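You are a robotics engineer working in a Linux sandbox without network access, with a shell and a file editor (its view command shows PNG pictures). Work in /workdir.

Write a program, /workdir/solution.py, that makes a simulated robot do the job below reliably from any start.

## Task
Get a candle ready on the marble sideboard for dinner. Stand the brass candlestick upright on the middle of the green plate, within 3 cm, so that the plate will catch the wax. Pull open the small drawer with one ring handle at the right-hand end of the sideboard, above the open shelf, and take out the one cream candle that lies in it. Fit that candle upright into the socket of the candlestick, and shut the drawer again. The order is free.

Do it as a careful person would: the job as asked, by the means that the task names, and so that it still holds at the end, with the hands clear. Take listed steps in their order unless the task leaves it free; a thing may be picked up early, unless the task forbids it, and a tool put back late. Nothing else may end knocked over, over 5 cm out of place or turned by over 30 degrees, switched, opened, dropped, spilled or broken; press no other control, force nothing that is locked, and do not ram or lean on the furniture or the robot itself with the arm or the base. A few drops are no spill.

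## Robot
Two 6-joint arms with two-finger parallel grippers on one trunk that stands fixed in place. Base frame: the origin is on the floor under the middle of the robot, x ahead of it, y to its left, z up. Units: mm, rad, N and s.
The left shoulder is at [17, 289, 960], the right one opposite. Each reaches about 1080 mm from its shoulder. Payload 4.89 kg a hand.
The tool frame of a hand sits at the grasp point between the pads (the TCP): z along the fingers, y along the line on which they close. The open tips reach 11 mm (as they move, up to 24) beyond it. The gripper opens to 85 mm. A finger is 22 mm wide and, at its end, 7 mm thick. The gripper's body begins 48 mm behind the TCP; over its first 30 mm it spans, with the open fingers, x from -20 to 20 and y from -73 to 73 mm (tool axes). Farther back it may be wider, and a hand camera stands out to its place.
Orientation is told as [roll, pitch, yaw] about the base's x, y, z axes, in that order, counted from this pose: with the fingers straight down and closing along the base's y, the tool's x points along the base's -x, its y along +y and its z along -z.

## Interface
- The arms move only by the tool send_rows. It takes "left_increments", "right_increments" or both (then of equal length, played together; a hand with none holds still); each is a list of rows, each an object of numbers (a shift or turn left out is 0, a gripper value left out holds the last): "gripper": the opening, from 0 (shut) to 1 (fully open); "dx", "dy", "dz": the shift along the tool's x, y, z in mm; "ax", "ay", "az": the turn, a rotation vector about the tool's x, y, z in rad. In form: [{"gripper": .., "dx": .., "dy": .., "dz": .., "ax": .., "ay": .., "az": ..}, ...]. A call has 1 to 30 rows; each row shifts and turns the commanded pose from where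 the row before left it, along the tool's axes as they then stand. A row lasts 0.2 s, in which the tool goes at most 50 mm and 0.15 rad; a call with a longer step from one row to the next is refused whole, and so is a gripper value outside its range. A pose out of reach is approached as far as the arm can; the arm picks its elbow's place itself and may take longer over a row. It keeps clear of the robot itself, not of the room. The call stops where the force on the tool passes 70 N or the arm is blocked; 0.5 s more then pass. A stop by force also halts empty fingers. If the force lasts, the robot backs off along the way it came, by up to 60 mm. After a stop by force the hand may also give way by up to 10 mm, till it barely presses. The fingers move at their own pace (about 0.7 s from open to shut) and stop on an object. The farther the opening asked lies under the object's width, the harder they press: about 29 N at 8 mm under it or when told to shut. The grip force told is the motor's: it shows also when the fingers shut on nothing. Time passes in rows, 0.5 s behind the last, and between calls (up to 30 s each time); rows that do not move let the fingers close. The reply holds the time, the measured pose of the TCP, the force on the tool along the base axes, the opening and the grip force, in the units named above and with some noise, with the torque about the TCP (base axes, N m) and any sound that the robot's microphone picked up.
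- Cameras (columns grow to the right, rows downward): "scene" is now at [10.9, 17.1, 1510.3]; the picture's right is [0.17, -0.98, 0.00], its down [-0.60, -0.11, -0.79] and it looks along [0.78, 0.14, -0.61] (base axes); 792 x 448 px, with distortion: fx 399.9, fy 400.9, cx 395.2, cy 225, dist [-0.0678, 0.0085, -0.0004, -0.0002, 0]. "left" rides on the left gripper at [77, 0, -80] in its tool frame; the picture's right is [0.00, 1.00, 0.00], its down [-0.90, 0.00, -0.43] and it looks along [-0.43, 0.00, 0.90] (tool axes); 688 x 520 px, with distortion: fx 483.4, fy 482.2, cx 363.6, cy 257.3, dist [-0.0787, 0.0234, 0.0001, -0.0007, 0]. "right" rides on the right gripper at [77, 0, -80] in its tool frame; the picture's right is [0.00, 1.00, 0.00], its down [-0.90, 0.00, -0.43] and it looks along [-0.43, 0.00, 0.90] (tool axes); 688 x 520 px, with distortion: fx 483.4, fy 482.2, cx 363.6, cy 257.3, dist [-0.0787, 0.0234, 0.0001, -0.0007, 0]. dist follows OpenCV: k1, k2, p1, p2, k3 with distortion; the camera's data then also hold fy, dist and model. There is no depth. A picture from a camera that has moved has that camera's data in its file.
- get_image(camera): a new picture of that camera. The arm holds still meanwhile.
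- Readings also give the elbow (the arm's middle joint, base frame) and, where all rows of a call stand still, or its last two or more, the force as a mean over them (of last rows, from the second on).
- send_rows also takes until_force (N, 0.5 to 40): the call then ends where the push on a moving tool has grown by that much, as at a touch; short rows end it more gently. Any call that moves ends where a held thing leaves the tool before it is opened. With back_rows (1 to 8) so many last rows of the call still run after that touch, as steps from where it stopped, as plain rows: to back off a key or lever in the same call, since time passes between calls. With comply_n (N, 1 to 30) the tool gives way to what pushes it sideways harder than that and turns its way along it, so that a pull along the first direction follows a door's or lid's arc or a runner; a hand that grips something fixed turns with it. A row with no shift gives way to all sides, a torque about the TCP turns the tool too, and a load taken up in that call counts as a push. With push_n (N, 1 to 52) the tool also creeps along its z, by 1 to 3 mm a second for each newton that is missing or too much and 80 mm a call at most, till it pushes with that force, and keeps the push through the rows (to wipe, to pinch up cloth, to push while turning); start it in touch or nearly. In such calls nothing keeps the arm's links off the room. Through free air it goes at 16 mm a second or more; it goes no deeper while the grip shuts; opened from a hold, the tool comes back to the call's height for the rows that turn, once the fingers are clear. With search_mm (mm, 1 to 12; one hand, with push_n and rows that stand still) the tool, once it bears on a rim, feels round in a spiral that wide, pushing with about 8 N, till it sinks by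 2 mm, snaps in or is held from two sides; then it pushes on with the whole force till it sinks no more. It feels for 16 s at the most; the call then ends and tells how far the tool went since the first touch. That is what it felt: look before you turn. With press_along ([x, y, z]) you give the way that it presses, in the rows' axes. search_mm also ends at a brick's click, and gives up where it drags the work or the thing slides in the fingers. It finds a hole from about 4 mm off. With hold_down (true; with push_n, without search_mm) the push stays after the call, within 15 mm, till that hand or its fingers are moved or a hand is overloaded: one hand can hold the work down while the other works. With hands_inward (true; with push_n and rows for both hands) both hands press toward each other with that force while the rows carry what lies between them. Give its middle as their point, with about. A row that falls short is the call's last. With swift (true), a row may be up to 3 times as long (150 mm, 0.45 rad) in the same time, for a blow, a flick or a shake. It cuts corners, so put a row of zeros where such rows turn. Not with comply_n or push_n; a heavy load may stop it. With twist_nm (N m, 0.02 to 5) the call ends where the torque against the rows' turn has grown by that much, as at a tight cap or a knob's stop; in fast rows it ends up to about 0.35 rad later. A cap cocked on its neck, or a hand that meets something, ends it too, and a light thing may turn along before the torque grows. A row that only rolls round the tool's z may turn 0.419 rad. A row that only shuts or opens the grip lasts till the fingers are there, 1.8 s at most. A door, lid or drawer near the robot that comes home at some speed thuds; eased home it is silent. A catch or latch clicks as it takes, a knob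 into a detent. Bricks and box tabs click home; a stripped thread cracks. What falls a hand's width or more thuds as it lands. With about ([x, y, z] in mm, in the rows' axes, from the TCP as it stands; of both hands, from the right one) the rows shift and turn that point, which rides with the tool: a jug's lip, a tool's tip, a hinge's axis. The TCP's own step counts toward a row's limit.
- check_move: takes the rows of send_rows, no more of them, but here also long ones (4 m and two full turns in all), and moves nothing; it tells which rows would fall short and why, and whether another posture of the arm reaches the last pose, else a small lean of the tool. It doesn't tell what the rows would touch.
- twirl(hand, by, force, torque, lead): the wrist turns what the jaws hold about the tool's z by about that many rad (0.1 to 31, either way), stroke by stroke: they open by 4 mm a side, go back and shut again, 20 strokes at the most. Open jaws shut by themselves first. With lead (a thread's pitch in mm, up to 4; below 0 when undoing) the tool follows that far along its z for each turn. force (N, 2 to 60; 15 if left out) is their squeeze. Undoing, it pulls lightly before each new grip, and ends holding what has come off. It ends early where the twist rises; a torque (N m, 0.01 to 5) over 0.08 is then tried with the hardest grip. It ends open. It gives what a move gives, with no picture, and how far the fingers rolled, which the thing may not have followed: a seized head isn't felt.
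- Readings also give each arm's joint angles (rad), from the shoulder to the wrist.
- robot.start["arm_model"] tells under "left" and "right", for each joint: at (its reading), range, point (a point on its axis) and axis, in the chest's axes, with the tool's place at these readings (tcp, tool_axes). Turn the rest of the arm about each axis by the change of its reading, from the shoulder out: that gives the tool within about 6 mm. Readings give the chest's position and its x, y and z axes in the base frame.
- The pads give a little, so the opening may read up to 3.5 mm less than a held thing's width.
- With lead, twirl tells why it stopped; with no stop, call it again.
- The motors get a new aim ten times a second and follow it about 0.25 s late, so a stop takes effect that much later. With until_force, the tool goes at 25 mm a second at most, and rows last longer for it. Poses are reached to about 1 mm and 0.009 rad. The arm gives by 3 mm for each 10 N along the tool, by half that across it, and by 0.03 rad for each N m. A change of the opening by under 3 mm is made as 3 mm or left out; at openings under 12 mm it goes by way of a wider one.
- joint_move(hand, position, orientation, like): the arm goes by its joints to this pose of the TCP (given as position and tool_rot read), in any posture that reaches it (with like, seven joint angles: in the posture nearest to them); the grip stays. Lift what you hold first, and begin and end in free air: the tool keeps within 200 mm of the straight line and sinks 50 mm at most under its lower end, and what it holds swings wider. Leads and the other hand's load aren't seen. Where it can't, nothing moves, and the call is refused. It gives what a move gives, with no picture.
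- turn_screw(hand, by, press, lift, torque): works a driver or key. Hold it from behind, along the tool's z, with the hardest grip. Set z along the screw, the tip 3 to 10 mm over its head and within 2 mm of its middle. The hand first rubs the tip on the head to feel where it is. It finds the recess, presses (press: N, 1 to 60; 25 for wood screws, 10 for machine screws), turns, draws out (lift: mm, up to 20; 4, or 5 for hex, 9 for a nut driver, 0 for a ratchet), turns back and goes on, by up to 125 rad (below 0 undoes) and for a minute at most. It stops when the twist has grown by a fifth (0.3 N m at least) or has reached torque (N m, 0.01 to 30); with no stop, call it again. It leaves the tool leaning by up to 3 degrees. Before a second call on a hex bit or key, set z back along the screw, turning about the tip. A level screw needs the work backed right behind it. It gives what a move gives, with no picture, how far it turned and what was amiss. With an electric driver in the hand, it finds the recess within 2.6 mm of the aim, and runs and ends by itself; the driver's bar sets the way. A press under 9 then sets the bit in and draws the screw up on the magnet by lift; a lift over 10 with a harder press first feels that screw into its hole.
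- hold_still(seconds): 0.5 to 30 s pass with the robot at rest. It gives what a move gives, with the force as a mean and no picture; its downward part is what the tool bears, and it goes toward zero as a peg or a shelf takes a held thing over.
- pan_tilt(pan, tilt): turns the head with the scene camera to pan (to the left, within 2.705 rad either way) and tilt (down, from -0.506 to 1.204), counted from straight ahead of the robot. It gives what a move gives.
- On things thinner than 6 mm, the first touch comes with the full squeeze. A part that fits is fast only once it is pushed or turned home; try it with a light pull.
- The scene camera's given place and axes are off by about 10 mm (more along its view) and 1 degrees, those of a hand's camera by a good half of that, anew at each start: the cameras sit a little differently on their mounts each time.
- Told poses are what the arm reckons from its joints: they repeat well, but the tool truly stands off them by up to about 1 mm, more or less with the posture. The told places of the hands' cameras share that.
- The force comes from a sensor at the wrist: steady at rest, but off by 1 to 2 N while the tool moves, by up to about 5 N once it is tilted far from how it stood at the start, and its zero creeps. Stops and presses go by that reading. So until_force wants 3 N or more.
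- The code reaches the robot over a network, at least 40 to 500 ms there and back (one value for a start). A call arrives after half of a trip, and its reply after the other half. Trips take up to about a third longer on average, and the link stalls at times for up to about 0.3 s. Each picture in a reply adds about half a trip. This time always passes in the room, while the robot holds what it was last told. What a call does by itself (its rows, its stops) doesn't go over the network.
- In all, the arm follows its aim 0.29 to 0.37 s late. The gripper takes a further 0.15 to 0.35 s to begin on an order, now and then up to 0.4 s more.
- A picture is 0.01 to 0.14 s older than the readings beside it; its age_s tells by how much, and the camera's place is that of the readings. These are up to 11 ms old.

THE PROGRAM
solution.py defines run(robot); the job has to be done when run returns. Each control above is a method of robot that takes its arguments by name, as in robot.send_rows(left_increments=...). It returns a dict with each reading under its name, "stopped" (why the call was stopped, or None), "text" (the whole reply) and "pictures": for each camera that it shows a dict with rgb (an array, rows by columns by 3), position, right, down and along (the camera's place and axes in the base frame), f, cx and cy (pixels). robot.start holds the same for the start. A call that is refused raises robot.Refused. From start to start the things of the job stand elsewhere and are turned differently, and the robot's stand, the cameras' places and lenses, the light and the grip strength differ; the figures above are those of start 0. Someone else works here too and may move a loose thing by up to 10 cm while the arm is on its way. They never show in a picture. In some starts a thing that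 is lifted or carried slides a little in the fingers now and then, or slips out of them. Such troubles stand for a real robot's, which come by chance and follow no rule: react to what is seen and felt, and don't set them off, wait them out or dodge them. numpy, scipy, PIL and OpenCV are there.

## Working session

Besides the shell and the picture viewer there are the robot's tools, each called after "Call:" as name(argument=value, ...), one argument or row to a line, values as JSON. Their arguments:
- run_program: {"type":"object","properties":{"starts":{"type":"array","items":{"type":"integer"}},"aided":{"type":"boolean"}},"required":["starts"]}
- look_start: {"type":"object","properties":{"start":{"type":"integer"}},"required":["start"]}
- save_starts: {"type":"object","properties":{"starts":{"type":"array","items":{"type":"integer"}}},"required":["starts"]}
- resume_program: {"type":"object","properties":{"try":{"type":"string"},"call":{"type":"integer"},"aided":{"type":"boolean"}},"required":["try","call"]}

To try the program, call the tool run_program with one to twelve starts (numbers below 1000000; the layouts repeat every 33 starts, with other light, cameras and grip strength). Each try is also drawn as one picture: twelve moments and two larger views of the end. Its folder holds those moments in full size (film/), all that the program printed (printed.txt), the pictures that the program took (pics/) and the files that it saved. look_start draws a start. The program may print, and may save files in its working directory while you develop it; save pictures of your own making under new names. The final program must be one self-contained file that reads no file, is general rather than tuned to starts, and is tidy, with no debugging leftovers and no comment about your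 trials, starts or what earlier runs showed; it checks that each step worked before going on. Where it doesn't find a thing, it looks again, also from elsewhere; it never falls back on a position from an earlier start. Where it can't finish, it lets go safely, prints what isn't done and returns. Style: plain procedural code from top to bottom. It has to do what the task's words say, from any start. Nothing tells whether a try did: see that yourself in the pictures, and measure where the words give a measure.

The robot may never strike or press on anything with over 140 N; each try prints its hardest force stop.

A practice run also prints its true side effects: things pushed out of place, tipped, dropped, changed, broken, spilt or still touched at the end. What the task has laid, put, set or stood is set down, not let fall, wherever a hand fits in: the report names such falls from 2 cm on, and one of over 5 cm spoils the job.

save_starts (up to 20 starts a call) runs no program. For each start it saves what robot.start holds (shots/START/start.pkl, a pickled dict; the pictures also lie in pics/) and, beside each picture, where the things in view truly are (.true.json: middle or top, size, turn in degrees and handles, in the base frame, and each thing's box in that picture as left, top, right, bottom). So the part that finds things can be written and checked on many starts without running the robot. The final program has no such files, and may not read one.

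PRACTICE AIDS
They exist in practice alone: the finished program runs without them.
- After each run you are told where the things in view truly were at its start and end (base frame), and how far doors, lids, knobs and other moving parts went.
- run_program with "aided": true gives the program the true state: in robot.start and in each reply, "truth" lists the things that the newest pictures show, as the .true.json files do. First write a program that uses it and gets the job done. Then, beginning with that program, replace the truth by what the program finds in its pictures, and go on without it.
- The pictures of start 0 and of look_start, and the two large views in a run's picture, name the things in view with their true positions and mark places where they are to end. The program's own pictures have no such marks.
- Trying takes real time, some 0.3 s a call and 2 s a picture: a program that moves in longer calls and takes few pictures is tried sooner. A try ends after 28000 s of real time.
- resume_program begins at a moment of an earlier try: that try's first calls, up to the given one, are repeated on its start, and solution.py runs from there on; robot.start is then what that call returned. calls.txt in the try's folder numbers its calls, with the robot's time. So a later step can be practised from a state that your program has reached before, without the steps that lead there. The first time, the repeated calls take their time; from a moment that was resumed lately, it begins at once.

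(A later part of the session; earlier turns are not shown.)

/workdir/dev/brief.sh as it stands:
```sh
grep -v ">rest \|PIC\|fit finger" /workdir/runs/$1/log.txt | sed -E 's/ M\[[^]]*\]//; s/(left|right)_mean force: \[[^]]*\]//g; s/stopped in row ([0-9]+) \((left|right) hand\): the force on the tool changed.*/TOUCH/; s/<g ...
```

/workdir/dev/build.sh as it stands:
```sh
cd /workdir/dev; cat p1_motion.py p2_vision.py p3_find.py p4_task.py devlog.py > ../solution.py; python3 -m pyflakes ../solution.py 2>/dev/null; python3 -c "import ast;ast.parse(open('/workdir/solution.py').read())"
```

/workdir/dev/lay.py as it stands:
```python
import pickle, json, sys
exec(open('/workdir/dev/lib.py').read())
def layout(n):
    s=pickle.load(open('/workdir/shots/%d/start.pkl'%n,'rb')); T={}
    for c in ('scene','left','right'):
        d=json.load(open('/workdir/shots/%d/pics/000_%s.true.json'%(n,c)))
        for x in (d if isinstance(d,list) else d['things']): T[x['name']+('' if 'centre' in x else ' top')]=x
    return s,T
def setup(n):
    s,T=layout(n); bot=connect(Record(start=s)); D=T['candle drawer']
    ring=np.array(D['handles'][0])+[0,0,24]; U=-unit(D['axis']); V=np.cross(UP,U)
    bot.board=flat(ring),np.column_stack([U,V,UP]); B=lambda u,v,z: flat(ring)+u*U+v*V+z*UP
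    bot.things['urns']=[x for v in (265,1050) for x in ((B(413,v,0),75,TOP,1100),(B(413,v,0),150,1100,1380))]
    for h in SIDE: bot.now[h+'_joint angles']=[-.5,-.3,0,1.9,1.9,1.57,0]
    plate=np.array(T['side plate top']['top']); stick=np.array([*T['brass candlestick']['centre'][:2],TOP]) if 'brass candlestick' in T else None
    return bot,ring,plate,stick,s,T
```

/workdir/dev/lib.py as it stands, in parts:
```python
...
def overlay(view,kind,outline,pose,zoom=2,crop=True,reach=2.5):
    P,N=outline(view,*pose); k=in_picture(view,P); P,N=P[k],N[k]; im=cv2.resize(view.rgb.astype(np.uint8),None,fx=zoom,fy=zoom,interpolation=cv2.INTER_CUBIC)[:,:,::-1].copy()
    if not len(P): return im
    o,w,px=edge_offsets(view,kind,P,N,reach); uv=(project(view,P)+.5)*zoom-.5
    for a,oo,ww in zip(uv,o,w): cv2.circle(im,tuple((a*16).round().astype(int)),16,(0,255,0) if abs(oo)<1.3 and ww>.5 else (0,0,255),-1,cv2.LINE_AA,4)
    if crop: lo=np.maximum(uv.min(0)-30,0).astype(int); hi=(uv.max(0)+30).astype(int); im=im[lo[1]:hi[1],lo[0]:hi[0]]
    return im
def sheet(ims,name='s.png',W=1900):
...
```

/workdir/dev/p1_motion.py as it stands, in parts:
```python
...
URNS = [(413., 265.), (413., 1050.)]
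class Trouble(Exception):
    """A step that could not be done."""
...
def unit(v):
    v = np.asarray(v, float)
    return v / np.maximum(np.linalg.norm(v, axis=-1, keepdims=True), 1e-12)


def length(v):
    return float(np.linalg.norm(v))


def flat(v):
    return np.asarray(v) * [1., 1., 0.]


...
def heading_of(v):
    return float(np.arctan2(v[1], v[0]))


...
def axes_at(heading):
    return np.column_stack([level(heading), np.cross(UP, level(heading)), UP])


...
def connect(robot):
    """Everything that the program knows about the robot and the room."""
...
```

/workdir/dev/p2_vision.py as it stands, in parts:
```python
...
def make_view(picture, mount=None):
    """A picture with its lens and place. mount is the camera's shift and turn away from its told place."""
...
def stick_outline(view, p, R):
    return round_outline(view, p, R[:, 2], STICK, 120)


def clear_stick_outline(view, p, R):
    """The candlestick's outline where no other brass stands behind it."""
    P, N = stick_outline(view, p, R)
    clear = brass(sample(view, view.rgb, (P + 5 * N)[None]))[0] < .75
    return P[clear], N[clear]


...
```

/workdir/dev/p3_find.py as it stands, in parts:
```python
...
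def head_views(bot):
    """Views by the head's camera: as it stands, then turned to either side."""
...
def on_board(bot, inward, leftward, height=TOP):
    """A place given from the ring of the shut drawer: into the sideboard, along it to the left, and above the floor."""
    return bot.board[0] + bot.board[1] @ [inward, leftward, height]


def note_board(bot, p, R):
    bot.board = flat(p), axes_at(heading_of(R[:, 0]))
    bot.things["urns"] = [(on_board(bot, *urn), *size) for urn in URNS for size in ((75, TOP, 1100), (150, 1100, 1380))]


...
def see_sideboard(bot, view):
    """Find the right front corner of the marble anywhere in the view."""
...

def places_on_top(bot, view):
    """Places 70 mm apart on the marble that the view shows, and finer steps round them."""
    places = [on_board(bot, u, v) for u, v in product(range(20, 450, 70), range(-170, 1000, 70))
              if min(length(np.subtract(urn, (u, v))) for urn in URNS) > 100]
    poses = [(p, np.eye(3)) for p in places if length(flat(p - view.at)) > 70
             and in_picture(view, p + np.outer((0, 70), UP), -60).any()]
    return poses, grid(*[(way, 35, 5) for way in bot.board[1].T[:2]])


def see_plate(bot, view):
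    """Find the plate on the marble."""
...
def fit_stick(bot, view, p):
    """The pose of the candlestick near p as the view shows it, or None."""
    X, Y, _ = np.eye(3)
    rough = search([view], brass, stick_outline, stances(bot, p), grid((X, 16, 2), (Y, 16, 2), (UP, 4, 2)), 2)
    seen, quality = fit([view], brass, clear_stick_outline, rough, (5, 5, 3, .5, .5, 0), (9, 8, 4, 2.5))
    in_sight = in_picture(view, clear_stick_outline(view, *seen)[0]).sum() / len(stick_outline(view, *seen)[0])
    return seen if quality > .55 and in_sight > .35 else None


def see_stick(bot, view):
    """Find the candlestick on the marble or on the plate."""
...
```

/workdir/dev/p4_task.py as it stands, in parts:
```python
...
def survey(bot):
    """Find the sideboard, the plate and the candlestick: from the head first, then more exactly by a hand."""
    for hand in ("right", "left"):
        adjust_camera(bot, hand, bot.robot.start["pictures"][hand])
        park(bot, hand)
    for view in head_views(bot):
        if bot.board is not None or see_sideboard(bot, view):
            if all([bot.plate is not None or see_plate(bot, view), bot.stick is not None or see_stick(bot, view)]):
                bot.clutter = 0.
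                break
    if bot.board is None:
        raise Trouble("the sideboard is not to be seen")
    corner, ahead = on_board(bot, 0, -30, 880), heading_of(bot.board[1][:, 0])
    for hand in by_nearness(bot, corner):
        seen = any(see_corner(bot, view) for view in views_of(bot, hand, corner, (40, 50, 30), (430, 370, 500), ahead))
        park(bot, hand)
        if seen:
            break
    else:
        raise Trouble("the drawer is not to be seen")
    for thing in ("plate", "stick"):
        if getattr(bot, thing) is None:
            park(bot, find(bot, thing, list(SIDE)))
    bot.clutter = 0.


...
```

View /workdir/runs/021_start126/film.png

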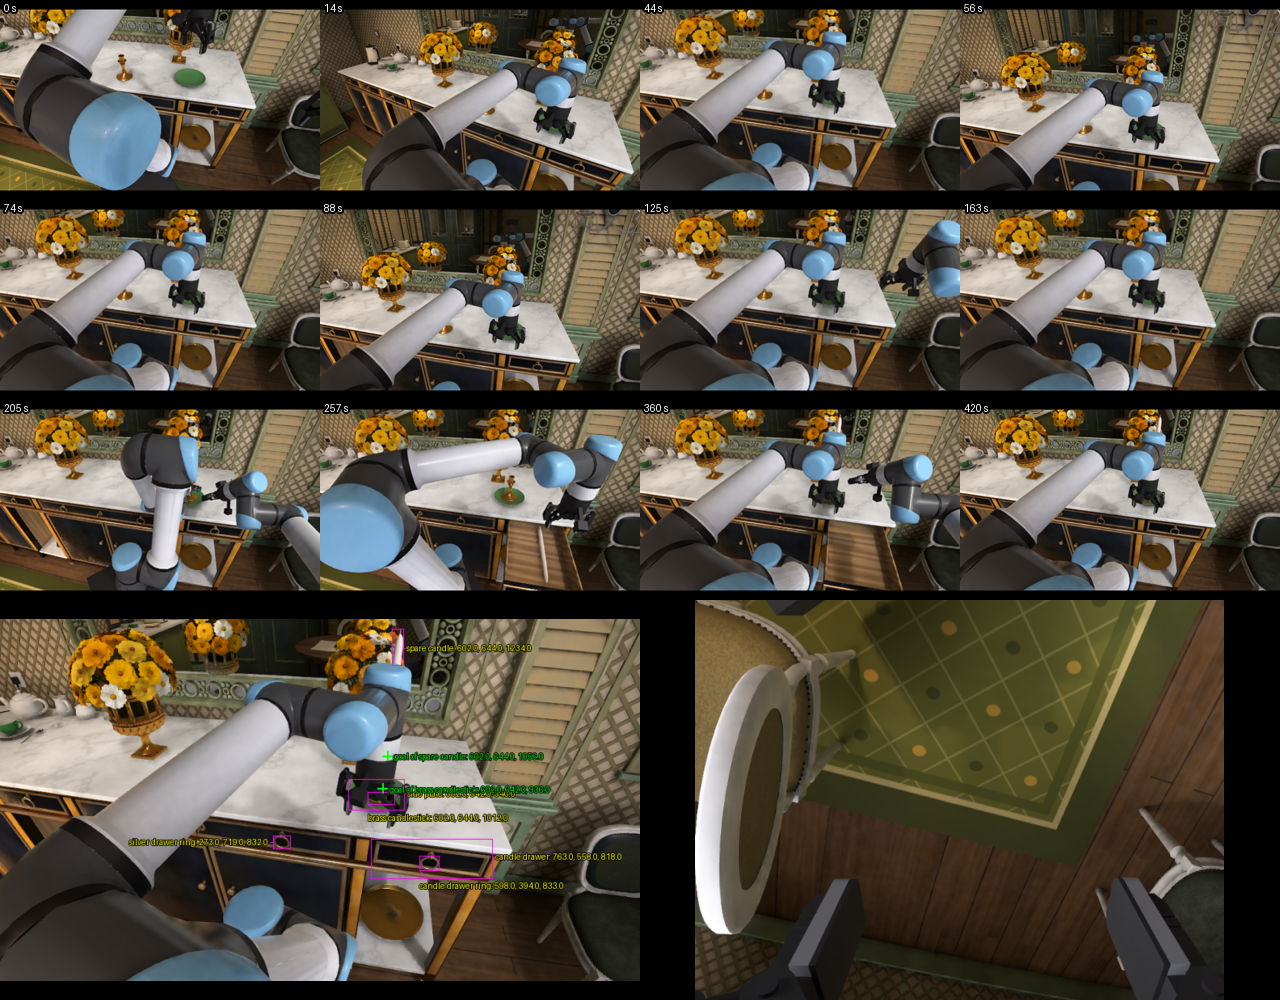

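```bash
cd /workdir; sh dev/brief.sh 021_start126 130 | sed -n '1,/take_stick>set_fingers/p' | grep -v "fit clear" | head -70
```

```text
1 survey>park>travel t4 r [343.0, -422.0, 1115.6] F[0.5, 0.1, 0.1] op85.1/0.0  
2 survey>park>travel t7 l [342.9, 421.3, 1116.2] F[0.0, 0.0, 0.1] op85.1/0.1  
   # fit slab 0.97 [547.17 396.15   0.  ] err 
   # fit plate 0.34 [569.82 633.09 930.05] err 
5 survey>head_views t12 l [342.8, 421.1, 1116.4] F[0.1, 0.1, -0.1] op85.1/0.0 {'pan': 1.274, 'tilt': 0.55} 
   # fit plate 0.24 [572.6  623.26 930.07] err 
8 survey>head_views t17 l [342.8, 421.1, 1116.4] F[0.0, 0.2, -0.3] op85.1/0.0 {'pan': 0.6739999999999999, 'tilt': 0.55} 
   # fit plate 0.34 [575.33 639.13 929.42] err 
11 survey>head_views t21 l [342.8, 421.1, 1116.4] F[0.0, 0.2, -0.1] op85.1/0.1 {'pan': 0.974, 'tilt': 0.45} 
   # fit plate 0.34 [570.4  638.29 929.72] err 
14 survey>head_views t26 l [342.8, 421.1, 1116.4] F[0.2, 0.1, -0.2] op85.1/0.1 {'pan': 1.674, 'tilt': 0.6} 
   # fit plate 0.32 [575.66 609.22 930.17] err 
17 survey>head_views t31 l [342.8, 421.1, 1116.4] F[0.1, 0.2, -0.1] op85.1/0.1 {'pan': 0.274, 'tilt': 0.6} 
   # fit plate 0.42 [586.11 639.19 929.5 ] err 
20 survey>head_views t36 l [342.8, 421.1, 1116.4] F[-0.1, 0.0, -0.3] op85.1/0.0 {'pan': 0.974, 'tilt': 0.65} 
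   # fit plate 0.4 [562.11 627.56 929.78] err 
23 survey>views_of>travel t40 l [407.8, 215.0, 1115.1] F[0.0, 2.1, 0.7] op85.1/0.1  
   # fit slab 0.83 [597.03 395.24   0.  ] err 
   # fit ring 0.77 [597.18 393.77 831.19] err 
26 survey>park>travel t44 l [342.5, 421.4, 1116.6] F[0.1, -0.2, 0.3] op85.1/0.0  
   # fit plate 0.39 [562.56 628.47 929.67] err 
29 survey>find>likely_places>head_views t48 l [342.6, 421.4, 1116.5] F[0.3, -0.2, 0.0] op85.1/0.0 {'pan': 1.274, 'tilt': 0.55} 
   # fit plate 0.26 [572.46 623.41 930.38] err 
32 survey>find>likely_places>head_views t51 l [342.6, 421.4, 1116.6] F[0.2, -0.3, 0.2] op85.1/0.0 {'pan': 0.6739999999999999, 'til
   # fit plate 0.38 [575.27 638.89 929.51] err 
35 survey>find>likely_places>head_views t54 l [342.6, 421.4, 1116.6] F[0.2, -0.3, 0.2] op85.1/0.0 {'pan': 0.974, 'tilt': 0.45} 
   # fit plate 0.38 [567.88 636.69 930.11] err 
38 survey>find>likely_places>head_views t58 l [342.6, 421.4, 1116.6] F[0.4, -0.3, 0.1] op85.1/0.1 {'pan': 1.674, 'tilt': 0.6} 
   # fit plate 0.37 [580.45 612.55 930.1 ] err 
41 survey>find>likely_places>head_views t62 l [342.6, 421.4, 1116.6] F[0.5, -0.1, 0.3] op85.1/0.0 {'pan': 0.274, 'tilt': 0.6} 
   # fit plate 0.42 [585.99 639.14 929.54] err 
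44 survey>find>likely_places>head_views t65 l [342.6, 421.4, 1116.6] F[0.6, -0.2, 0.2] op85.1/0.2 {'pan': 0.974, 'tilt': 0.65} 
   # fit plate 0.39 [561.5  627.02 929.91] err 
47 survey>find>views_of>travel t70 l [561.7, 529.2, 1179.6] F[-0.2, 0.9, 0.3] op85.1/0.0  
   # fit plate 0.97 [600.89 643.54 930.17] err 
50 survey>park>travel t74 l [342.3, 421.7, 1116.3] F[0.8, -0.1, 0.1] op85.1/0.1  
53 survey>find>likely_places>head_views t79 l [342.9, 421.4, 1116.0] F[0.2, 0.4, 0.3] op85.1/0.0 {'pan': 1.274, 'tilt': 0.55} 
56 survey>find>likely_places>head_views t83 l [342.9, 421.4, 1116.0] F[0.4, 0.3, 0.4] op85.1/0.1 {'pan': 0.6739999999999999, 'tilt
59 survey>find>likely_places>head_views t87 l [342.9, 421.4, 1116.0] F[0.5, 0.0, 0.3] op85.1/0.0 {'pan': 0.974, 'tilt': 0.45} 
62 survey>find>likely_places>head_views t91 l [342.9, 421.4, 1116.0] F[0.4, 0.3, 0.4] op85.1/0.0 {'pan': 1.674, 'tilt': 0.6} 
65 survey>find>likely_places>head_views t96 l [343.0, 421.4, 1116.0] F[0.4, 0.4, 0.4] op85.1/0.2 {'pan': 0.274, 'tilt': 0.6} 
68 survey>find>likely_places>head_views t99 l [342.9, 421.4, 1116.0] F[0.4, 0.2, 0.4] op85.1/0.0 {'pan': 0.974, 'tilt': 0.65} 
71 survey>find>views_of>travel t105 l [561.6, 528.8, 1179.6] F[0.2, 0.5, 0.1] op85.1/0.1  
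74 survey>find>views_of>travel t109 l [564.1, 596.4, 1179.9] F[0.1, 0.1, 0.1] op85.1/0.1  
77 survey>find>views_of>travel t114 l [592.1, 468.4, 1180.0] F[0.2, 1.5, 0.1] op85.1/0.0  
80 survey>find>park>travel t118 l [342.4, 421.2, 1116.4] F[0.5, 0.0, -0.2] op85.1/0.1  
81 survey>find>views_of>travel t125 r [594.8, 286.2, 1201.5] F[0.8, -0.8, 0.0] op85.1/0.0  
82 survey>find>views_of>travel t127 r [555.2, 349.3, 1184.0] F[0.9, -0.9, 0.1] op85.1/0.0  
85 survey>find>views_of>travel t131 r [624.0, 270.1, 1113.5] F[1.1, -1.0, 0.2] op85.1/0.0  
88 survey>find>views_of>travel t136 r [736.0, 181.1, 1144.1] F[0.5, -0.5, -0.2] op85.1/0.2  
91 survey>park>travel t145 r [362.6, -417.4, 1127.7] F[0.2, 0.2, 0.0] op85.1/0.2  
92 survey>park>travel t146 r [343.4, -421.8, 1115.8] F[0.7, 0.3, 0.1] op85.1/0.0  
93 stand_stick>find>views_of>travel t148 l [480.0, 593.5, 1185.6] F[0.5, 1.6, 0.1] op85.1/0.0  
   # fit plate 0.93 [601.94 643.5  929.08] err 
98 stand_stick>park>travel t154 l [342.7, 421.4, 1116.0] F[0.0, 0.7, -0.3] op85.1/0.1  
99 stand_stick>find>views_of>travel t158 l [205.3, 787.6, 1180.3] F[0.8, 0.8, 0.2] op85.1/0.2  
102 stand_stick>park>travel t163 l [342.9, 421.2, 1116.8] F[0.9, 0.7, 0.3] op85.1/0.1  
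103 stand_stick>take_stick>travel t167 l [246.7, 782.6, 1067.6] F[0.1, 3.2, 2.1] op85.1/0.1  
106 stand_stick>take_stick>move t171 l [251.3, 846.6, 1041.5] F[-0.3, 3.2, 1.5] op85.1/0.1  
109 stand_stick>take_stick>move t176 l [255.1, 902.1, 1018.8] F[-0.1, 3.2, 1.5] op85.1/0.1 {'until_force': 6} 
111 stand_stick>take_stick>set_fingers t180 l [255.6, 902.3, 1018.8] F[0.0, 0.1, 4.3] op26.3/41.2   
```

```bash
cd /workdir/dev; python3 - <<'E'
s=open('p4_task.py').read()
old=s[s.index("    for view in head_views(bot):\n        if bot.board is not None or"):s.index("    if bot.board is None:\n        raise Trouble(\"the sideboard is not")]
new='''    earlier = make_view(bot.robot.start["pictures"]["scene"])
    for view in head_views(bot):
        if bot.board is not None or see_sideboard(bot, view):
            plate_seen = bot.plate is not None or see_plate(bot, view) or see_plate(bot, earlier)
            stick_seen = bot.stick is not None or see_stick(bot, view) or see_stick(bot, earlier)
            if plate_seen and stick_seen:
                bot.clutter = 0.
                break
'''
open('p4_task.py','w').write(s.replace(old,new))
E
cat > t23.py <<'E'
exec(open('/workdir/dev/lay.py').read()); exec(open('/workdir/dev/p4_task.py').read())
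from multiprocessing import Pool
def job(n):
    s,T=layout(n); bot=connect(Record(start=s)); D=T['candle drawer']; U=-unit(D['axis'])
    v=make_view(s['pictures']['scene']); note_board(bot,np.array(D['handles'][0]),axes_at(heading_of(U))); Q.clear()
    a=see_plate(bot,v); b=see_stick(bot,v)
    return n,Q[:],a and round(length(flat(bot.plate-T['side plate top']['top']))),b and round(length(flat(bot.stick-T['brass candlestick']['centre'])))
with Pool(2) as P:
    for o in P.imap(job,range(33)): print(*o,end=' | ',flush=True)
E
python3 t23.py; sh build.sh
```

```text
0 [0.87, 0.53] 17 False | 1 [0.79, 0.97] 9 12 | 2 [0.68, 0.67] 41 255 | 3 [0.74, 0.76] 29 23 | 4 [0.92, 0.39] 23 False | 5 [0.6, 0.5] 21 False | 6 [0.98, 0.94] 15 31 | 7 [0.87, 0.76] 29 32 | 8 [0.8, 0.59] 16 13 | 9 [0.81, 0.95] 20 24 | 10 [0.94, 0.62] 22 14 | 11 [0.78, 0.85] 47 41 | 12 [0.47, 0.38] 41 False | 13 [0.84, 0.85] 4 4 | 14 [0.59, 0.79] 34 36 | 15 [0.81, 0.93] 28 25 | 16 [0.58, 0.83] 39 57 | 17 [0.86, 0.97] 17 23 | 18 [0.86, 0.96] 16 16 | 19 [0.92, 0.68] 1 7 | 20 [0.91, 0.84] 14 15 | 21 [0.78, 0.97] 21 15 | 22 [0.61, 0.95] 21 12 | 23 [0.94, 0.86] 16 14 | 24 [0.91, 0.46] 30 False | 25 [0.9, 0.78] 22 46 | 26 [0.9, 0.93] 22 31 | 27 [0.89, 0.93] 8 22 | 28 [0.92, 0.71] 9 20 | 29 [0.89, 0.51] 18 False | 30 [0.67, 0.8] 15 12 | 31 [0.82, 0.97] 23 20 | 32 [0.96, 0.79] 13 14 | 
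```

```bash
cd /workdir/dev; cat > t24.py <<'E'
exec(open('/workdir/dev/lay.py').read()); exec(open('/workdir/dev/p4_task.py').read())
s,T=layout(2); bot=connect(Record(start=s)); D=T['candle drawer']; U=-unit(D['axis'])
v=make_view(s['pictures']['scene']); note_board(bot,np.array(D['handles'][0]),axes_at(heading_of(U)))
see_plate(bot,v); see_stick(bot,v); print(bot.stick,(bot.stick-bot.board[0])@bot.board[1])
P,N=clear_stick_outline(v,bot.stick,np.eye(3)); print(len(P),len(stick_outline(v,bot.stick,np.eye(3))[0]))
sheet([overlay(v,brass,clear_stick_outline,(bot.stick,np.eye(3)),zoom=4,crop=False)[:1000,1000:2600]],W=1600)
E
python3 t24.py
```

```text
[1159.07   64.26  930.  ] [357.07 259.26 930.  ]
83 158
```

View /workdir/dev/s.png

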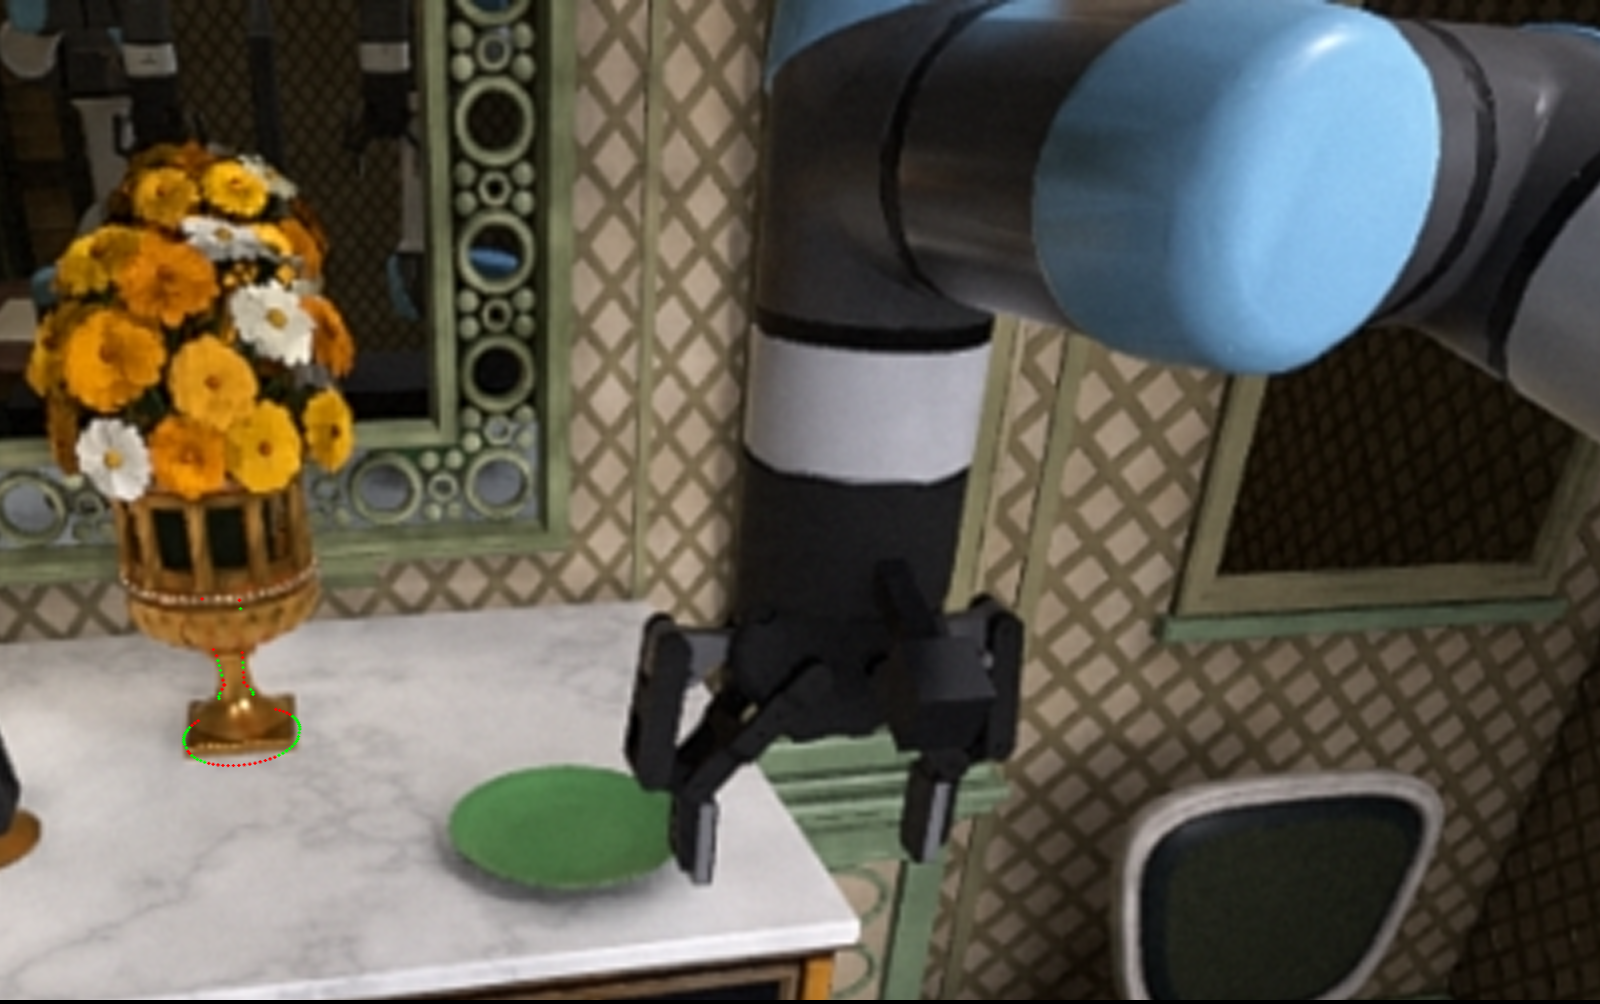

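```bash
cd /workdir/dev; python3 - <<'E'
s=open('p3_find.py').read()
s=s.replace('''def places_on_top(bot, view):''','''def clear_of_urns(bot, p):
    return all(length(flat(p - on_board(bot, *urn))) > 100 for urn in URNS)


def places_on_top(bot, view):''')
s=s.replace('''    places = [on_board(bot, u, v) for u, v in product(range(20, 450, 70), range(-170, 1000, 70))
              if min(length(np.subtract(urn, (u, v))) for urn in URNS) > 100]
    poses = [(p, np.eye(3)) for p in places if length(flat(p - view.at)) > 70
''','''    places = [on_board(bot, u, v) for u, v in product(range(20, 450, 70), range(-170, 1000, 70))]
    poses = [(p, np.eye(3)) for p in places if clear_of_urns(bot, p) and length(flat(p - view.at)) > 70
''')
s=s.replace("    return seen if quality > .55 and in_sight > .35 else None","    return seen if quality > .55 and in_sight > .35 and clear_of_urns(bot, seen[0]) else None")
open('p3_find.py','w').write(s)
E
python3 t23.py | cut -c1-200; sh build.sh
```

```text
0 [0.87, 0.53] 17 False | 1 [0.79, 0.97] 9 12 | 2 [0.68, 0.67] 41 False | 3 [0.74, 0.76] 29 23 | 4 [0.92, 0.39] 23 False | 5 [0.6, 0.5] 21 False | 6 [0.98, 0.94] 15 31 | 7 [0.87, 0.76] 29 32 | 8 [0.8,
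```

Call:
run_program(
  starts=[159,153,101,103,105,107,109,110,111,113,116,118],
)

```text
start 159: the program ran to its end; ended at 297 s after 139 calls; force stops 0; side effects: none; picture: runs/022_start159/film.png
truly, at the start (base frame, mm): candle drawer middle [763.0, 558.0, 818.0], slid to 0.0 (shut 0.0, open 400.0); brass candlestick middle [258.0, 903.0, 1006.0], turned 29.0 degrees; side plate top [602.0, 642.0, 936.0], turned -152.0 degrees; silk marigold middle [656.0, 798.0, 1208.0], turned -45.0 degrees; silk marigold middle [639.0, 817.0, 1181.0], turned -45.0 degrees; silk daisy middle [607.0, 851.0, 1181.0], turned -45.0 degrees; silk marigold middle [679.0, 782.0, 1182.0], turned -45.0 degrees
truly, at the end (base frame, mm): candle drawer middle [763.0, 558.0, 818.0], slid to -0.0 (shut 0.0, open 400.0); brass candlestick middle [602.0, 643.0, 1012.0], turned -27.0 degrees; side plate top [602.0, 642.0, 936.0], turned -152.0 degrees; spare candle middle [601.0, 643.0, 1234.0], turned 78.0 degrees; candlestick socket top [602.0, 643.0, 1056.0], turned -27.0 degrees; candle drawer ring middle [598.0, 393.0, 833.0], turned to 1.6 degrees (shut 0.0, open 120.0); side plate middle [602.0, 642.0, 940.0], turned -152.0 degrees; silver drawer ring middle [274.0, 719.0, 832.0], turned to 0.0 degrees (shut 0.0, open 120.0)
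truly, parts that move: candle drawer slides from 0 (shut) to 400 (open) mm: 0 at the start, 0 to 382.6 on the way, -0 at the end; candle drawer ring turns from 0 (shut) to 120 (open) degrees: 0 at the start, 0 to 78.6 on the way, 1.6 at the end; silver drawer ring turns from 0 (shut) to 120 (open) degrees: 0 at the start, 0 to 0 on the way, 0 at the end; drawer key turns from 0 (shut) to 90 (open) degrees: -0 at the start, -0 to -0 on the way, -0 at the end; silver drawer slides from 0 (shut) to 400 (open) mm: 0 at the start, 0 to 0 on the way, 0 at the end
The candle stands ready on the plate and the drawer is shut.

start 153: the program ran to its end; ended at 287 s after 127 calls; force stops 0; side effects: none; picture: runs/022_start153/film.png
truly, at the start (base frame, mm): candle drawer middle [834.0, 487.0, 818.0], slid to 0.0 (shut 0.0, open 400.0); brass candlestick middle [468.0, 703.0, 1006.0], turned -109.0 degrees; side plate top [687.0, 580.0, 936.0], turned 55.0 degrees; candlestick socket top [468.0, 703.0, 1050.0], turned -109.0 degrees
truly, at the end (base frame, mm): candle drawer middle [834.0, 487.0, 818.0], slid to -0.0 (shut 0.0, open 400.0); brass candlestick middle [687.0, 582.0, 1012.0], turned -150.0 degrees; side plate top [687.0, 580.0, 936.0], turned 55.0 degrees; spare candle middle [687.0, 582.0, 1234.0], turned 59.0 degrees; candlestick socket top [687.0, 582.0, 1056.0], turned -150.0 degrees; silver drawer ring middle [344.0, 648.0, 832.0], turned to 0.0 degrees (shut 0.0, open 120.0); side plate middle [687.0, 580.0, 940.0], turned 55.0 degrees; candle drawer ring middle [669.0, 323.0, 833.0], turned to 1.6 degrees (shut 0.0, open 120.0)
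truly, parts that move: candle drawer slides from 0 (shut) to 400 (open) mm: 0 at the start, 0 to 382.4 on the way, -0 at the end; silver drawer ring turns from 0 (shut) to 120 (open) degrees: 0 at the start, 0 to 0 on the way, 0 at the end; candle drawer ring turns from 0 (shut) to 120 (open) degrees: 0 at the start, 0 to 77 on the way, 1.6 at the end; drawer key turns from 0 (shut) to 90 (open) degrees: -0 at the start, -0 to -0 on the way, -0 at the end
The candle stands ready on the plate and the drawer is shut.

start 101: the program ran to its end; ended at 376 s after 145 calls; force stops 0; side effects: none; picture: runs/022_start101/film.png
truly, at the start (base frame, mm): candle drawer middle [1034.0, -195.0, 818.0], slid to 0.0 (shut 0.0, open 400.0); brass candlestick middle [1040.0, 290.0, 1006.0], turned -104.0 degrees; side plate top [952.0, -201.0, 936.0], turned -47.0 degrees; candlestick socket top [1040.0, 290.0, 1050.0], turned -104.0 degrees
truly, at the end (base frame, mm): candle drawer middle [1034.0, -195.0, 818.0], slid to -0.0 (shut 0.0, open 400.0); brass candlestick middle [954.0, -201.0, 1012.0], turned -138.0 degrees; side plate top [952.0, -201.0, 936.0], turned -47.0 degrees; spare candle middle [954.0, -201.0, 1234.0], turned 119.0 degrees; candlestick socket top [954.0, -201.0, 1056.0], turned -138.0 degrees
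truly, parts that move: candle drawer slides from 0 (shut) to 400 (open) mm: 0 at the start, 0 to 384.1 on the way, -0 at the end; candle drawer ring turns from 0 (shut) to 120 (open) degrees: 0 at the start, 0 to 79.6 on the way, 1.5 at the end; silver drawer ring turns from 0 (shut) to 120 (open) degrees: 0 at the start, 0 to 0 on the way, 0 at the end; drawer key turns from 0 (shut) to 90 (open) degrees: -0 at the start, -0 to -0 on the way, -0 at the end; silver drawer slides from 0 (shut) to 400 (open) mm: 0 at the start, 0 to 0 on the way, 0 at the end
The candle stands ready on the plate and the drawer is shut.

start 103: the program ran to its end; ended at 304 s after 120 calls; force stops 0; side effects: none; picture: runs/022_start103/film.png
truly, at the start (base frame, mm): candle drawer middle [1034.0, -195.0, 818.0], slid to 0.0 (shut 0.0, open 400.0); brass candlestick middle [886.0, 389.0, 1006.0], turned -152.0 degrees; side plate top [913.0, -94.0, 936.0], turned 97.0 degrees; candlestick socket top [886.0, 389.0, 1050.0], turned -152.0 degrees
truly, at the end (base frame, mm): candle drawer middle [1034.0, -195.0, 818.0], slid to -0.0 (shut 0.0, open 400.0); brass candlestick middle [915.0, -94.0, 1012.0], turned 180.0 degrees; side plate top [913.0, -94.0, 936.0], turned 97.0 degrees; spare candle middle [914.0, -95.0, 1234.0], turned 126.0 degrees; candlestick socket top [915.0, -94.0, 1056.0], turned 180.0 degrees
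truly, parts that move: candle drawer slides from 0 (shut) to 400 (open) mm: 0 at the start, 0 to 384.5 on the way, -0 at the end; candle drawer ring turns from 0 (shut) to 120 (open) degrees: 0 at the start, 0 to 75.3 on the way, 1.5 at the end; drawer key turns from 0 (shut) to 90 (open) degrees: -0 at the start, -0 to -0 on the way, -0 at the end; silver drawer ring turns from 0 (shut) to 120 (open) degrees: 0 at the start, 0 to 0 on the way, 0 at the end; silver drawer slides from 0 (shut) to 400 (open) mm: 0 at the start, 0 to 0 on the way, 0 at the end
The candle stands ready on the plate and the drawer is shut.

start 105: the program ran to its end; ended at 302 s after 134 calls; force stops 0; side effects: none; picture: runs/022_start105/film.png
truly, at the start (base frame, mm): candle drawer middle [934.0, -145.0, 818.0], slid to 0.0 (shut 0.0, open 400.0); brass candlestick middle [768.0, 483.0, 1006.0], turned 127.0 degrees; side plate top [798.0, -21.0, 936.0], turned -18.0 degrees; candlestick socket top [768.0, 483.0, 1050.0], turned 127.0 degrees
truly, at the end (base frame, mm): candle drawer middle [934.0, -145.0, 818.0], slid to -0.0 (shut 0.0, open 400.0); brass candlestick middle [797.0, -22.0, 1012.0], turned 85.0 degrees; side plate top [798.0, -21.0, 936.0], turned -18.0 degrees; spare candle middle [797.0, -23.0, 1234.0], turned 134.0 degrees; candlestick socket top [797.0, -22.0, 1056.0], turned 85.0 degrees
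truly, parts that move: candle drawer slides from 0 (shut) to 400 (open) mm: 0 at the start, 0 to 383.3 on the way, -0 at the end; candle drawer ring turns from 0 (shut) to 120 (open) degrees: 0 at the start, 0 to 77 on the way, 1.6 at the end; drawer key turns from 0 (shut) to 90 (open) degrees: -0 at the start, -0 to -0 on the way, -0 at the end; silver drawer ring turns from 0 (shut) to 120 (open) degrees: 0 at the start, 0 to 0 on the way, 0 at the end; silver drawer slides from 0 (shut) to 400 (open) mm: 0 at the start, 0 to 0 on the way, 0 at the end
The candle stands ready on the plate and the drawer is shut.

start 107: the program ran to its end; ended at 349 s after 147 calls; force stops 0; side effects: none; picture: runs/022_start107/film.png
truly, at the start (base frame, mm): candle drawer middle [984.0, -195.0, 818.0], slid to 0.0 (shut 0.0, open 400.0); brass candlestick middle [936.0, 338.0, 1006.0], turned 173.0 degrees; side plate top [830.0, -46.0, 936.0], turned -170.0 degrees
truly, at the end (base frame, mm): candle drawer middle [984.0, -195.0, 818.0], slid to -0.0 (shut 0.0, open 400.0); brass candlestick middle [831.0, -47.0, 1012.0], turned 147.0 degrees; side plate top [830.0, -46.0, 936.0], turned -170.0 degrees; spare candle middle [831.0, -48.0, 1234.0], turned -42.0 degrees; candlestick socket top [831.0, -47.0, 1056.0], turned 147.0 degrees
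truly, parts that move: candle drawer slides from 0 (shut) to 400 (open) mm: 0 at the start, 0 to 383 on the way, -0 at the end; candle drawer ring turns from 0 (shut) to 120 (open) degrees: 0 at the start, 0 to 75.4 on the way, 1.6 at the end; silver drawer ring turns from 0 (shut) to 120 (open) degrees: 0 at the start, 0 to 0 on the way, 0 at the end; drawer key turns from 0 (shut) to 90 (open) degrees: -0 at the start, -0 to -0 on the way, -0 at the end; silver drawer slides from 0 (shut) to 400 (open) mm: 0 at the start, 0 to 0 on the way, 0 at the end
The candle stands ready on the plate and the drawer is shut.

start 109: the program ran to its end; ended at 283 s after 120 calls; force stops 0; side effects: none; picture: runs/022_start109/film.png
truly, at the start (base frame, mm): candle drawer middle [984.0, -195.0, 818.0], slid to 0.0 (shut 0.0, open 400.0); brass candlestick middle [872.0, 295.0, 1006.0], turned -18.0 degrees; side plate top [898.0, 11.0, 936.0], turned 16.0 degrees
truly, at the end (base frame, mm): candle drawer middle [984.0, -195.0, 818.0], slid to -0.0 (shut 0.0, open 400.0); brass candlestick middle [899.0, 10.0, 1012.0], turned -35.0 degrees; side plate top [898.0, 11.0, 936.0], turned 16.0 degrees; spare candle middle [899.0, 10.0, 1234.0], turned 132.0 degrees; candlestick socket top [899.0, 10.0, 1056.0], turned -35.0 degrees
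truly, parts that move: candle drawer slides from 0 (shut) to 400 (open) mm: 0 at the start, 0 to 382.8 on the way, -0 at the end; candle drawer ring turns from 0 (shut) to 120 (open) degrees: 0 at the start, 0 to 75.8 on the way, 1.6 at the end; silver drawer ring turns from 0 (shut) to 120 (open) degrees: 0 at the start, 0 to 0 on the way, 0 at the end; drawer key turns from 0 (shut) to 90 (open) degrees: -0 at the start, -0 to -0 on the way, -0 at the end; silver drawer slides from 0 (shut) to 400 (open) mm: 0 at the start, 0 to 0 on the way, 0 at the end
The candle stands ready on the plate and the drawer is shut.

start 110: the program ran to its end; ended at 279 s after 124 calls; force stops 0; side effects: none; picture: runs/022_start110/film.png
truly, at the start (base frame, mm): candle drawer middle [934.0, -145.0, 818.0], slid to 0.0 (shut 0.0, open 400.0); brass candlestick middle [772.0, 231.0, 1006.0], turned 101.0 degrees; side plate top [895.0, 25.0, 936.0], turned 178.0 degrees; candlestick socket top [772.0, 231.0, 1050.0], turned 101.0 degrees
truly, at the end (base frame, mm): candle drawer middle [934.0, -145.0, 818.0], slid to -0.0 (shut 0.0, open 400.0); brass candlestick middle [899.0, 29.0, 1012.0], turned 83.0 degrees; side plate top [895.0, 25.0, 936.0], turned 177.0 degrees; spare candle middle [900.0, 29.0, 1234.0], turned 133.0 degrees; candlestick socket top [899.0, 29.0, 1056.0], turned 83.0 degrees
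truly, parts that move: candle drawer slides from 0 (shut) to 400 (open) mm: 0 at the start, 0 to 383.1 on the way, -0 at the end; candle drawer ring turns from 0 (shut) to 120 (open) degrees: 0 at the start, 0 to 76.8 on the way, 1.5 at the end; silver drawer ring turns from 0 (shut) to 120 (open) degrees: 0 at the start, 0 to 0 on the way, 0 at the end; drawer key turns from 0 (shut) to 90 (open) degrees: -0 at the start, -0 to -0 on the way, -0 at the end
The candle stands ready on the plate and the drawer is shut.

start 111: the program ran to its end; ended at 304 s after 128 calls; force stops 0; side effects: none; picture: runs/022_start111/film.png
truly, at the start (base frame, mm): candle drawer middle [984.0, -245.0, 818.0], slid to 0.0 (shut 0.0, open 400.0); brass candlestick middle [929.0, 294.0, 1006.0], turned -179.0 degrees; side plate top [918.0, -8.0, 936.0], turned 86.0 degrees; candlestick socket top [929.0, 294.0, 1050.0], turned -179.0 degrees
truly, at the end (base frame, mm): candle drawer middle [984.0, -245.0, 818.0], slid to -0.0 (shut 0.0, open 400.0); brass candlestick middle [910.0, -8.0, 1012.0], turned 161.0 degrees; side plate top [918.0, -8.0, 936.0], turned 86.0 degrees; spare candle middle [909.0, -7.0, 1234.0], turned 131.0 degrees; candlestick socket top [910.0, -8.0, 1056.0], turned 161.0 degrees
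truly, parts that move: candle drawer slides from 0 (shut) to 400 (open) mm: 0 at the start, 0 to 383.2 on the way, -0 at the end; candle drawer ring turns from 0 (shut) to 120 (open) degrees: 0 at the start, 0 to 77.5 on the way, 1.4 at the end; silver drawer ring turns from 0 (shut) to 120 (open) degrees: 0 at the start, 0 to 0 on the way, 0 at the end; drawer key turns from 0 (shut) to 90 (open) degrees: -0 at the start, -0 to -0 on the way, -0 at the end; silver drawer slides from 0 (shut) to 400 (open) mm: 0 at the start, 0 to 0 on the way, 0 at the end
The candle stands ready on the plate and the drawer is shut.

start 113: the program ran to its end; ended at 278 s after 117 calls; force stops 0; side effects: none; picture: runs/022_start113/film.png
truly, at the start (base frame, mm): candle drawer middle [934.0, -195.0, 818.0], slid to 0.0 (shut 0.0, open 400.0); brass candlestick middle [934.0, 183.0, 1006.0], turned 82.0 degrees; side plate top [907.0, -33.0, 936.0], turned -88.0 degrees
truly, at the end (base frame, mm): candle drawer middle [934.0, -195.0, 818.0], slid to -0.0 (shut 0.0, open 400.0); brass candlestick middle [910.0, -35.0, 1012.0], turned 69.0 degrees; side plate top [907.0, -33.0, 936.0], turned -88.0 degrees; spare candle middle [910.0, -35.0, 1234.0], turned 129.0 degrees; candlestick socket top [910.0, -35.0, 1056.0], turned 69.0 degrees
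truly, parts that move: candle drawer slides from 0 (shut) to 400 (open) mm: 0 at the start, 0 to 383.6 on the way, -0 at the end; candle drawer ring turns from 0 (shut) to 120 (open) degrees: 0 at the start, 0 to 78 on the way, 1.6 at the end; silver drawer ring turns from 0 (shut) to 120 (open) degrees: 0 at the start, 0 to 0 on the way, 0 at the end
The candle stands ready on the plate and the drawer is shut.

start 116: the program ran to its end; ended at 295 s after 136 calls; force stops 0; side effects: none; picture: runs/022_start116/film.png
truly, at the start (base frame, mm): candle drawer middle [984.0, -195.0, 818.0], slid to 0.0 (shut 0.0, open 400.0); brass candlestick middle [953.0, 255.0, 1006.0], turned -39.0 degrees; side plate top [904.0, -35.0, 936.0], turned -87.0 degrees; candlestick socket top [953.0, 255.0, 1050.0], turned -39.0 degrees
truly, at the end (base frame, mm): candle drawer middle [984.0, -195.0, 818.0], slid to -0.0 (shut 0.0, open 400.0); brass candlestick middle [905.0, -35.0, 1012.0], turned -57.0 degrees; side plate top [904.0, -35.0, 936.0], turned -87.0 degrees; spare candle middle [906.0, -35.0, 1234.0], turned 127.0 degrees; candlestick socket top [905.0, -35.0, 1056.0], turned -57.0 degrees
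truly, parts that move: candle drawer slides from 0 (shut) to 400 (open) mm: 0 at the start, 0 to 383.5 on the way, -0 at the end; candle drawer ring turns from 0 (shut) to 120 (open) degrees: 0 at the start, 0 to 79.9 on the way, 1.6 at the end; silver drawer ring turns from 0 (shut) to 120 (open) degrees: 0 at the start, 0 to 0 on the way, 0 at the end; drawer key turns from 0 (shut) to 90 (open) degrees: -0 at the start, -0 to -0 on the way, -0 at the end
The candle stands ready on the plate and the drawer is shut.

start 118: the program ran to its end; ended at 287 s after 119 calls; force stops 0; side effects: none; picture: runs/022_start118/film.png
truly, at the start (base frame, mm): candle drawer middle [984.0, -195.0, 818.0], slid to 0.0 (shut 0.0, open 400.0); brass candlestick middle [911.0, 329.0, 1006.0], turned -86.0 degrees; side plate top [892.0, -62.0, 936.0], turned 18.0 degrees; candlestick socket top [911.0, 329.0, 1050.0], turned -86.0 degrees
truly, at the end (base frame, mm): candle drawer middle [984.0, -195.0, 818.0], slid to -0.0 (shut 0.0, open 400.0); brass candlestick middle [894.0, -62.0, 1012.0], turned -110.0 degrees; side plate top [892.0, -62.0, 936.0], turned 18.0 degrees; spare candle middle [894.0, -63.0, 1234.0], turned 128.0 degrees; candlestick socket top [894.0, -62.0, 1056.0], turned -110.0 degrees
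truly, parts that move: candle drawer slides from 0 (shut) to 400 (open) mm: 0 at the start, 0 to 381.5 on the way, -0 at the end; candle drawer ring turns from 0 (shut) to 120 (open) degrees: 0 at the start, 0 to 80.6 on the way, 1.5 at the end; silver drawer ring turns from 0 (shut) to 120 (open) degrees: 0 at the start, 0 to 0 on the way, 0 at the end; drawer key turns from 0 (shut) to 90 (open) degrees: -0 at the start, -0 to -0 on the way, -0 at the end; silver drawer slides from 0 (shut) to 400 (open) mm: 0 at the start, 0 to 0 on the way, 0 at the end
The candle stands ready on the plate and the drawer is shut.
```

```bash
cd /workdir; python3 dev/summ.py '022_*' | cut -c1-420
```

```text
022_start101 sticks 2 rings 1 candles 1 F (13, '77open_drawer') # cpu 28.6
    slab:100,100 plate:82,100,100,71,91,92 clear_stick:98,15,0,87,85,83,89,77,82,91,79,95,95,76,75,87 ring:81,90,86 candle:57,59,97,97,100 butt:86,86,86,86,72,76,66,66 fitted:100
    o[-1.93 0.17 45.15][0.51 0.65] o[-0.23 0.33 9.25][0.3 0.09] n0:32 n0:32
022_start103 sticks 1 rings 1 candles 1 F (7, '108shut_drawer>move') # cpu 27.98
    slab:100,100 plate:90,100,74,91,91 clear_stick:93,12,0,92,89,85,90,96,94,94,93,81,90 ring:83,91,85 candle:68,68,96,96,100 butt:96,96,96,96,93,93,93,93 fitted:62
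    o[-2.58 -0.72 42.33][0.66 0.61] o[-0.68 -0.08 8.94][0.12 0.28] n0:32 n0:32
022_start105 sticks 1 rings 1 candles 1 F (14, '122shut_drawer>move') # cpu 35.88
    slab:99,100 plate:83,100,99,76,88,89 clear_stick:96,7,0,95,85,10,44,93,88,81,88,96,90,88,98,79,85 ring:81,90,85 candle:53,56,99,99,100 butt:93,93,93,93,91,91,91,91 fitted:99
    o[-1.39 -1.46 45.26][0.3 0.55] o[0.17 0.44 8.78][-0.21 -0.15] n0:32 n0:32
022_start107 sticks 1 rings 1 candles 5 F (14, '135shut_drawer>move') # cpu 33.31
    slab:100,95 plate:84,86,70,87,84 clear_stick:97,9,20,91,87,86,93,93,93,90,93,82,89 ring:83,89,86 candle:54,53,99,99,100,54,56,99,99,100,56,56,99,99,100 butt:92,92,92,92,95,95,95,95 fitted:99
    
     STOP 68 fit_candle>take_candle stopped in row 5 (right hand): the held thing left the tool; the commanded pose is now the measured one
     
     STOP 83 fit_candle>take_candle stopped in row 7 (right hand): the held thing left the tool; the commanded pose is now the measured one
     o[-2.05 -1.23 42.51][0.4 0.58] o[0.11 0.28 8.32][0.03 0.05] n0:32 n0:32
022_start109 sticks 1 rings 1 candles 1 F (9, '53open_drawer') # cpu 28.62
    slab:100,100 plate:94,94,77,90,89 clear_stick:95,8,100,94,85,83,90,95,93,88,97,81,79 ring:81,89,86 candle:56,61,97,97,100 butt:92,92,92,92,89,89,89,89 fitted:83
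    o[-3.33 -2.51 43.45][0.33 0.79] o[-0.16 0.98 9.14][-0.04 -0.52] n0:32 n0:32
022_start110 sticks 1 rings 1 candles 1 F (14, '112shut_drawer>move') # cpu 27.16
    slab:99,100 plate:66,94,78,86,87 clear_stick:90,7,0,95,81,74,89,91,96,93,96,79,78 ring:83,88,85 candle:59,60,98,99,100 butt:96,96,96,96,95,95,95,95 fitted:73
    o[ 2.32 -3.01 43.38][-0.14 0.61] o[-0.88 -0.58 8.4 ][0.39 0.02] n0:32 n0:32
022_start111 sticks 1 rings 1 candles 1 F (10, '116shut_drawer>move') # cpu 25.65
    slab:100,91 plate:90,97,78,88,88 clear_stick:94,11,0,92,88,81,88,90,91,86,93,84,85 ring:80,92,90 candle:56,60,98,99,100 butt:92,92,92,92,95,96,96,96 fitted:59
    # EARLY 22.9 o[-5.5 -4.87 41.17][2.02 3.31] o[-1.37 1.39 8.26][ 0.08 -0.33] n0:32 n0:32
022_start113 sticks 1 rings 1 candles 1 F (12, '105shut_drawer>move') # cpu 25.68
    slab:100,89 plate:90,100,77,90,90 clear_stick:99,46,46,90,80,81,89,87,93,91,87,82,85 ring:83,86,88 candle:52,53,99,99,100 butt:93,93,92,93,91,91,91,91 fitted:88
    o[-4.1 -7.75 41.46][2.77 4.22] o[0.83 0.19 6.62][ 0.01 -0.35] n0:32 n0:32
022_start116 sticks 1 rings 1 candles 3 F (10, '124shut_drawer>move') # cpu 28.99
    slab:100,82 plate:88,100,78,90,90 clear_stick:95,23,22,91,90,76,92,94,91,92,92,84,84 ring:83,88,83 candle:56,56,99,99,100,55,56,99,99,100 butt:93,93,93,93,94,94,94,94 fitted:75
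    
     STOP 68 fit_candle>take_candle stopped in row 7 (right hand): the held thing left the tool; the commanded pose is now the measured one
     o[-2.88 -1.07 44.23][0.65 0.29] o[-1.39 -0.01 8.48][0.22 0.05] n0:32 n0:32
022_start118 sticks 1 rings 1 candles 1 F (13, '50open_drawer>set_fingers') # cpu 28.83
    slab:100,100 plate:76,96,77,90,91 clear_stick:88,11,0,94,85,86,88,89,96,95,88,85,86 ring:80,85,83 candle:56,57,99,99,100 butt:93,92,93,92,96,96,96,96 fitted:56
    o[-4.23 -7.43 41.98][2.58 2.98] o[0.95 0.12 6.64][-0.03 -0.1 ] n0:32 n0:32
022_start153 sticks 1 rings 1 candles 1 F (11, '115shut_drawer>move') # cpu 30.62
    slab:99,86 plate:74,96,61,84,84 clear_stick:65,100,100,93,86,86,86,93,80,93,83,80,79 ring:81,89,86 candle:54,54,99,99,100 butt:92,92,92,92,91,91,91,91 fitted:91
    o[-1.27 3.67 44.96][ 0.33 -0.13] o[0.92 1.65 6.68][-0.01 -0.53] n0:32 n0:32
022_start159 sticks 1 rings 1 candles 1 F (8, '127shut_drawer>move') # cpu 35.3
    slab:100,100 plate:28,43,34,43,53,93,60,82,88 clear_stick:84,5,0,94,84,79,81,95,93,94,90,79,79 ring:80,88,86 candle:65,62,99,99,100 butt:95,95,95,95,92,91,91,91 fitted:97
    o[-4.36 0.13 41.99][0.4 0.22] o[-1.21 1.71 5.99][0.42 0.2 ] n0:32 n0:32
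```

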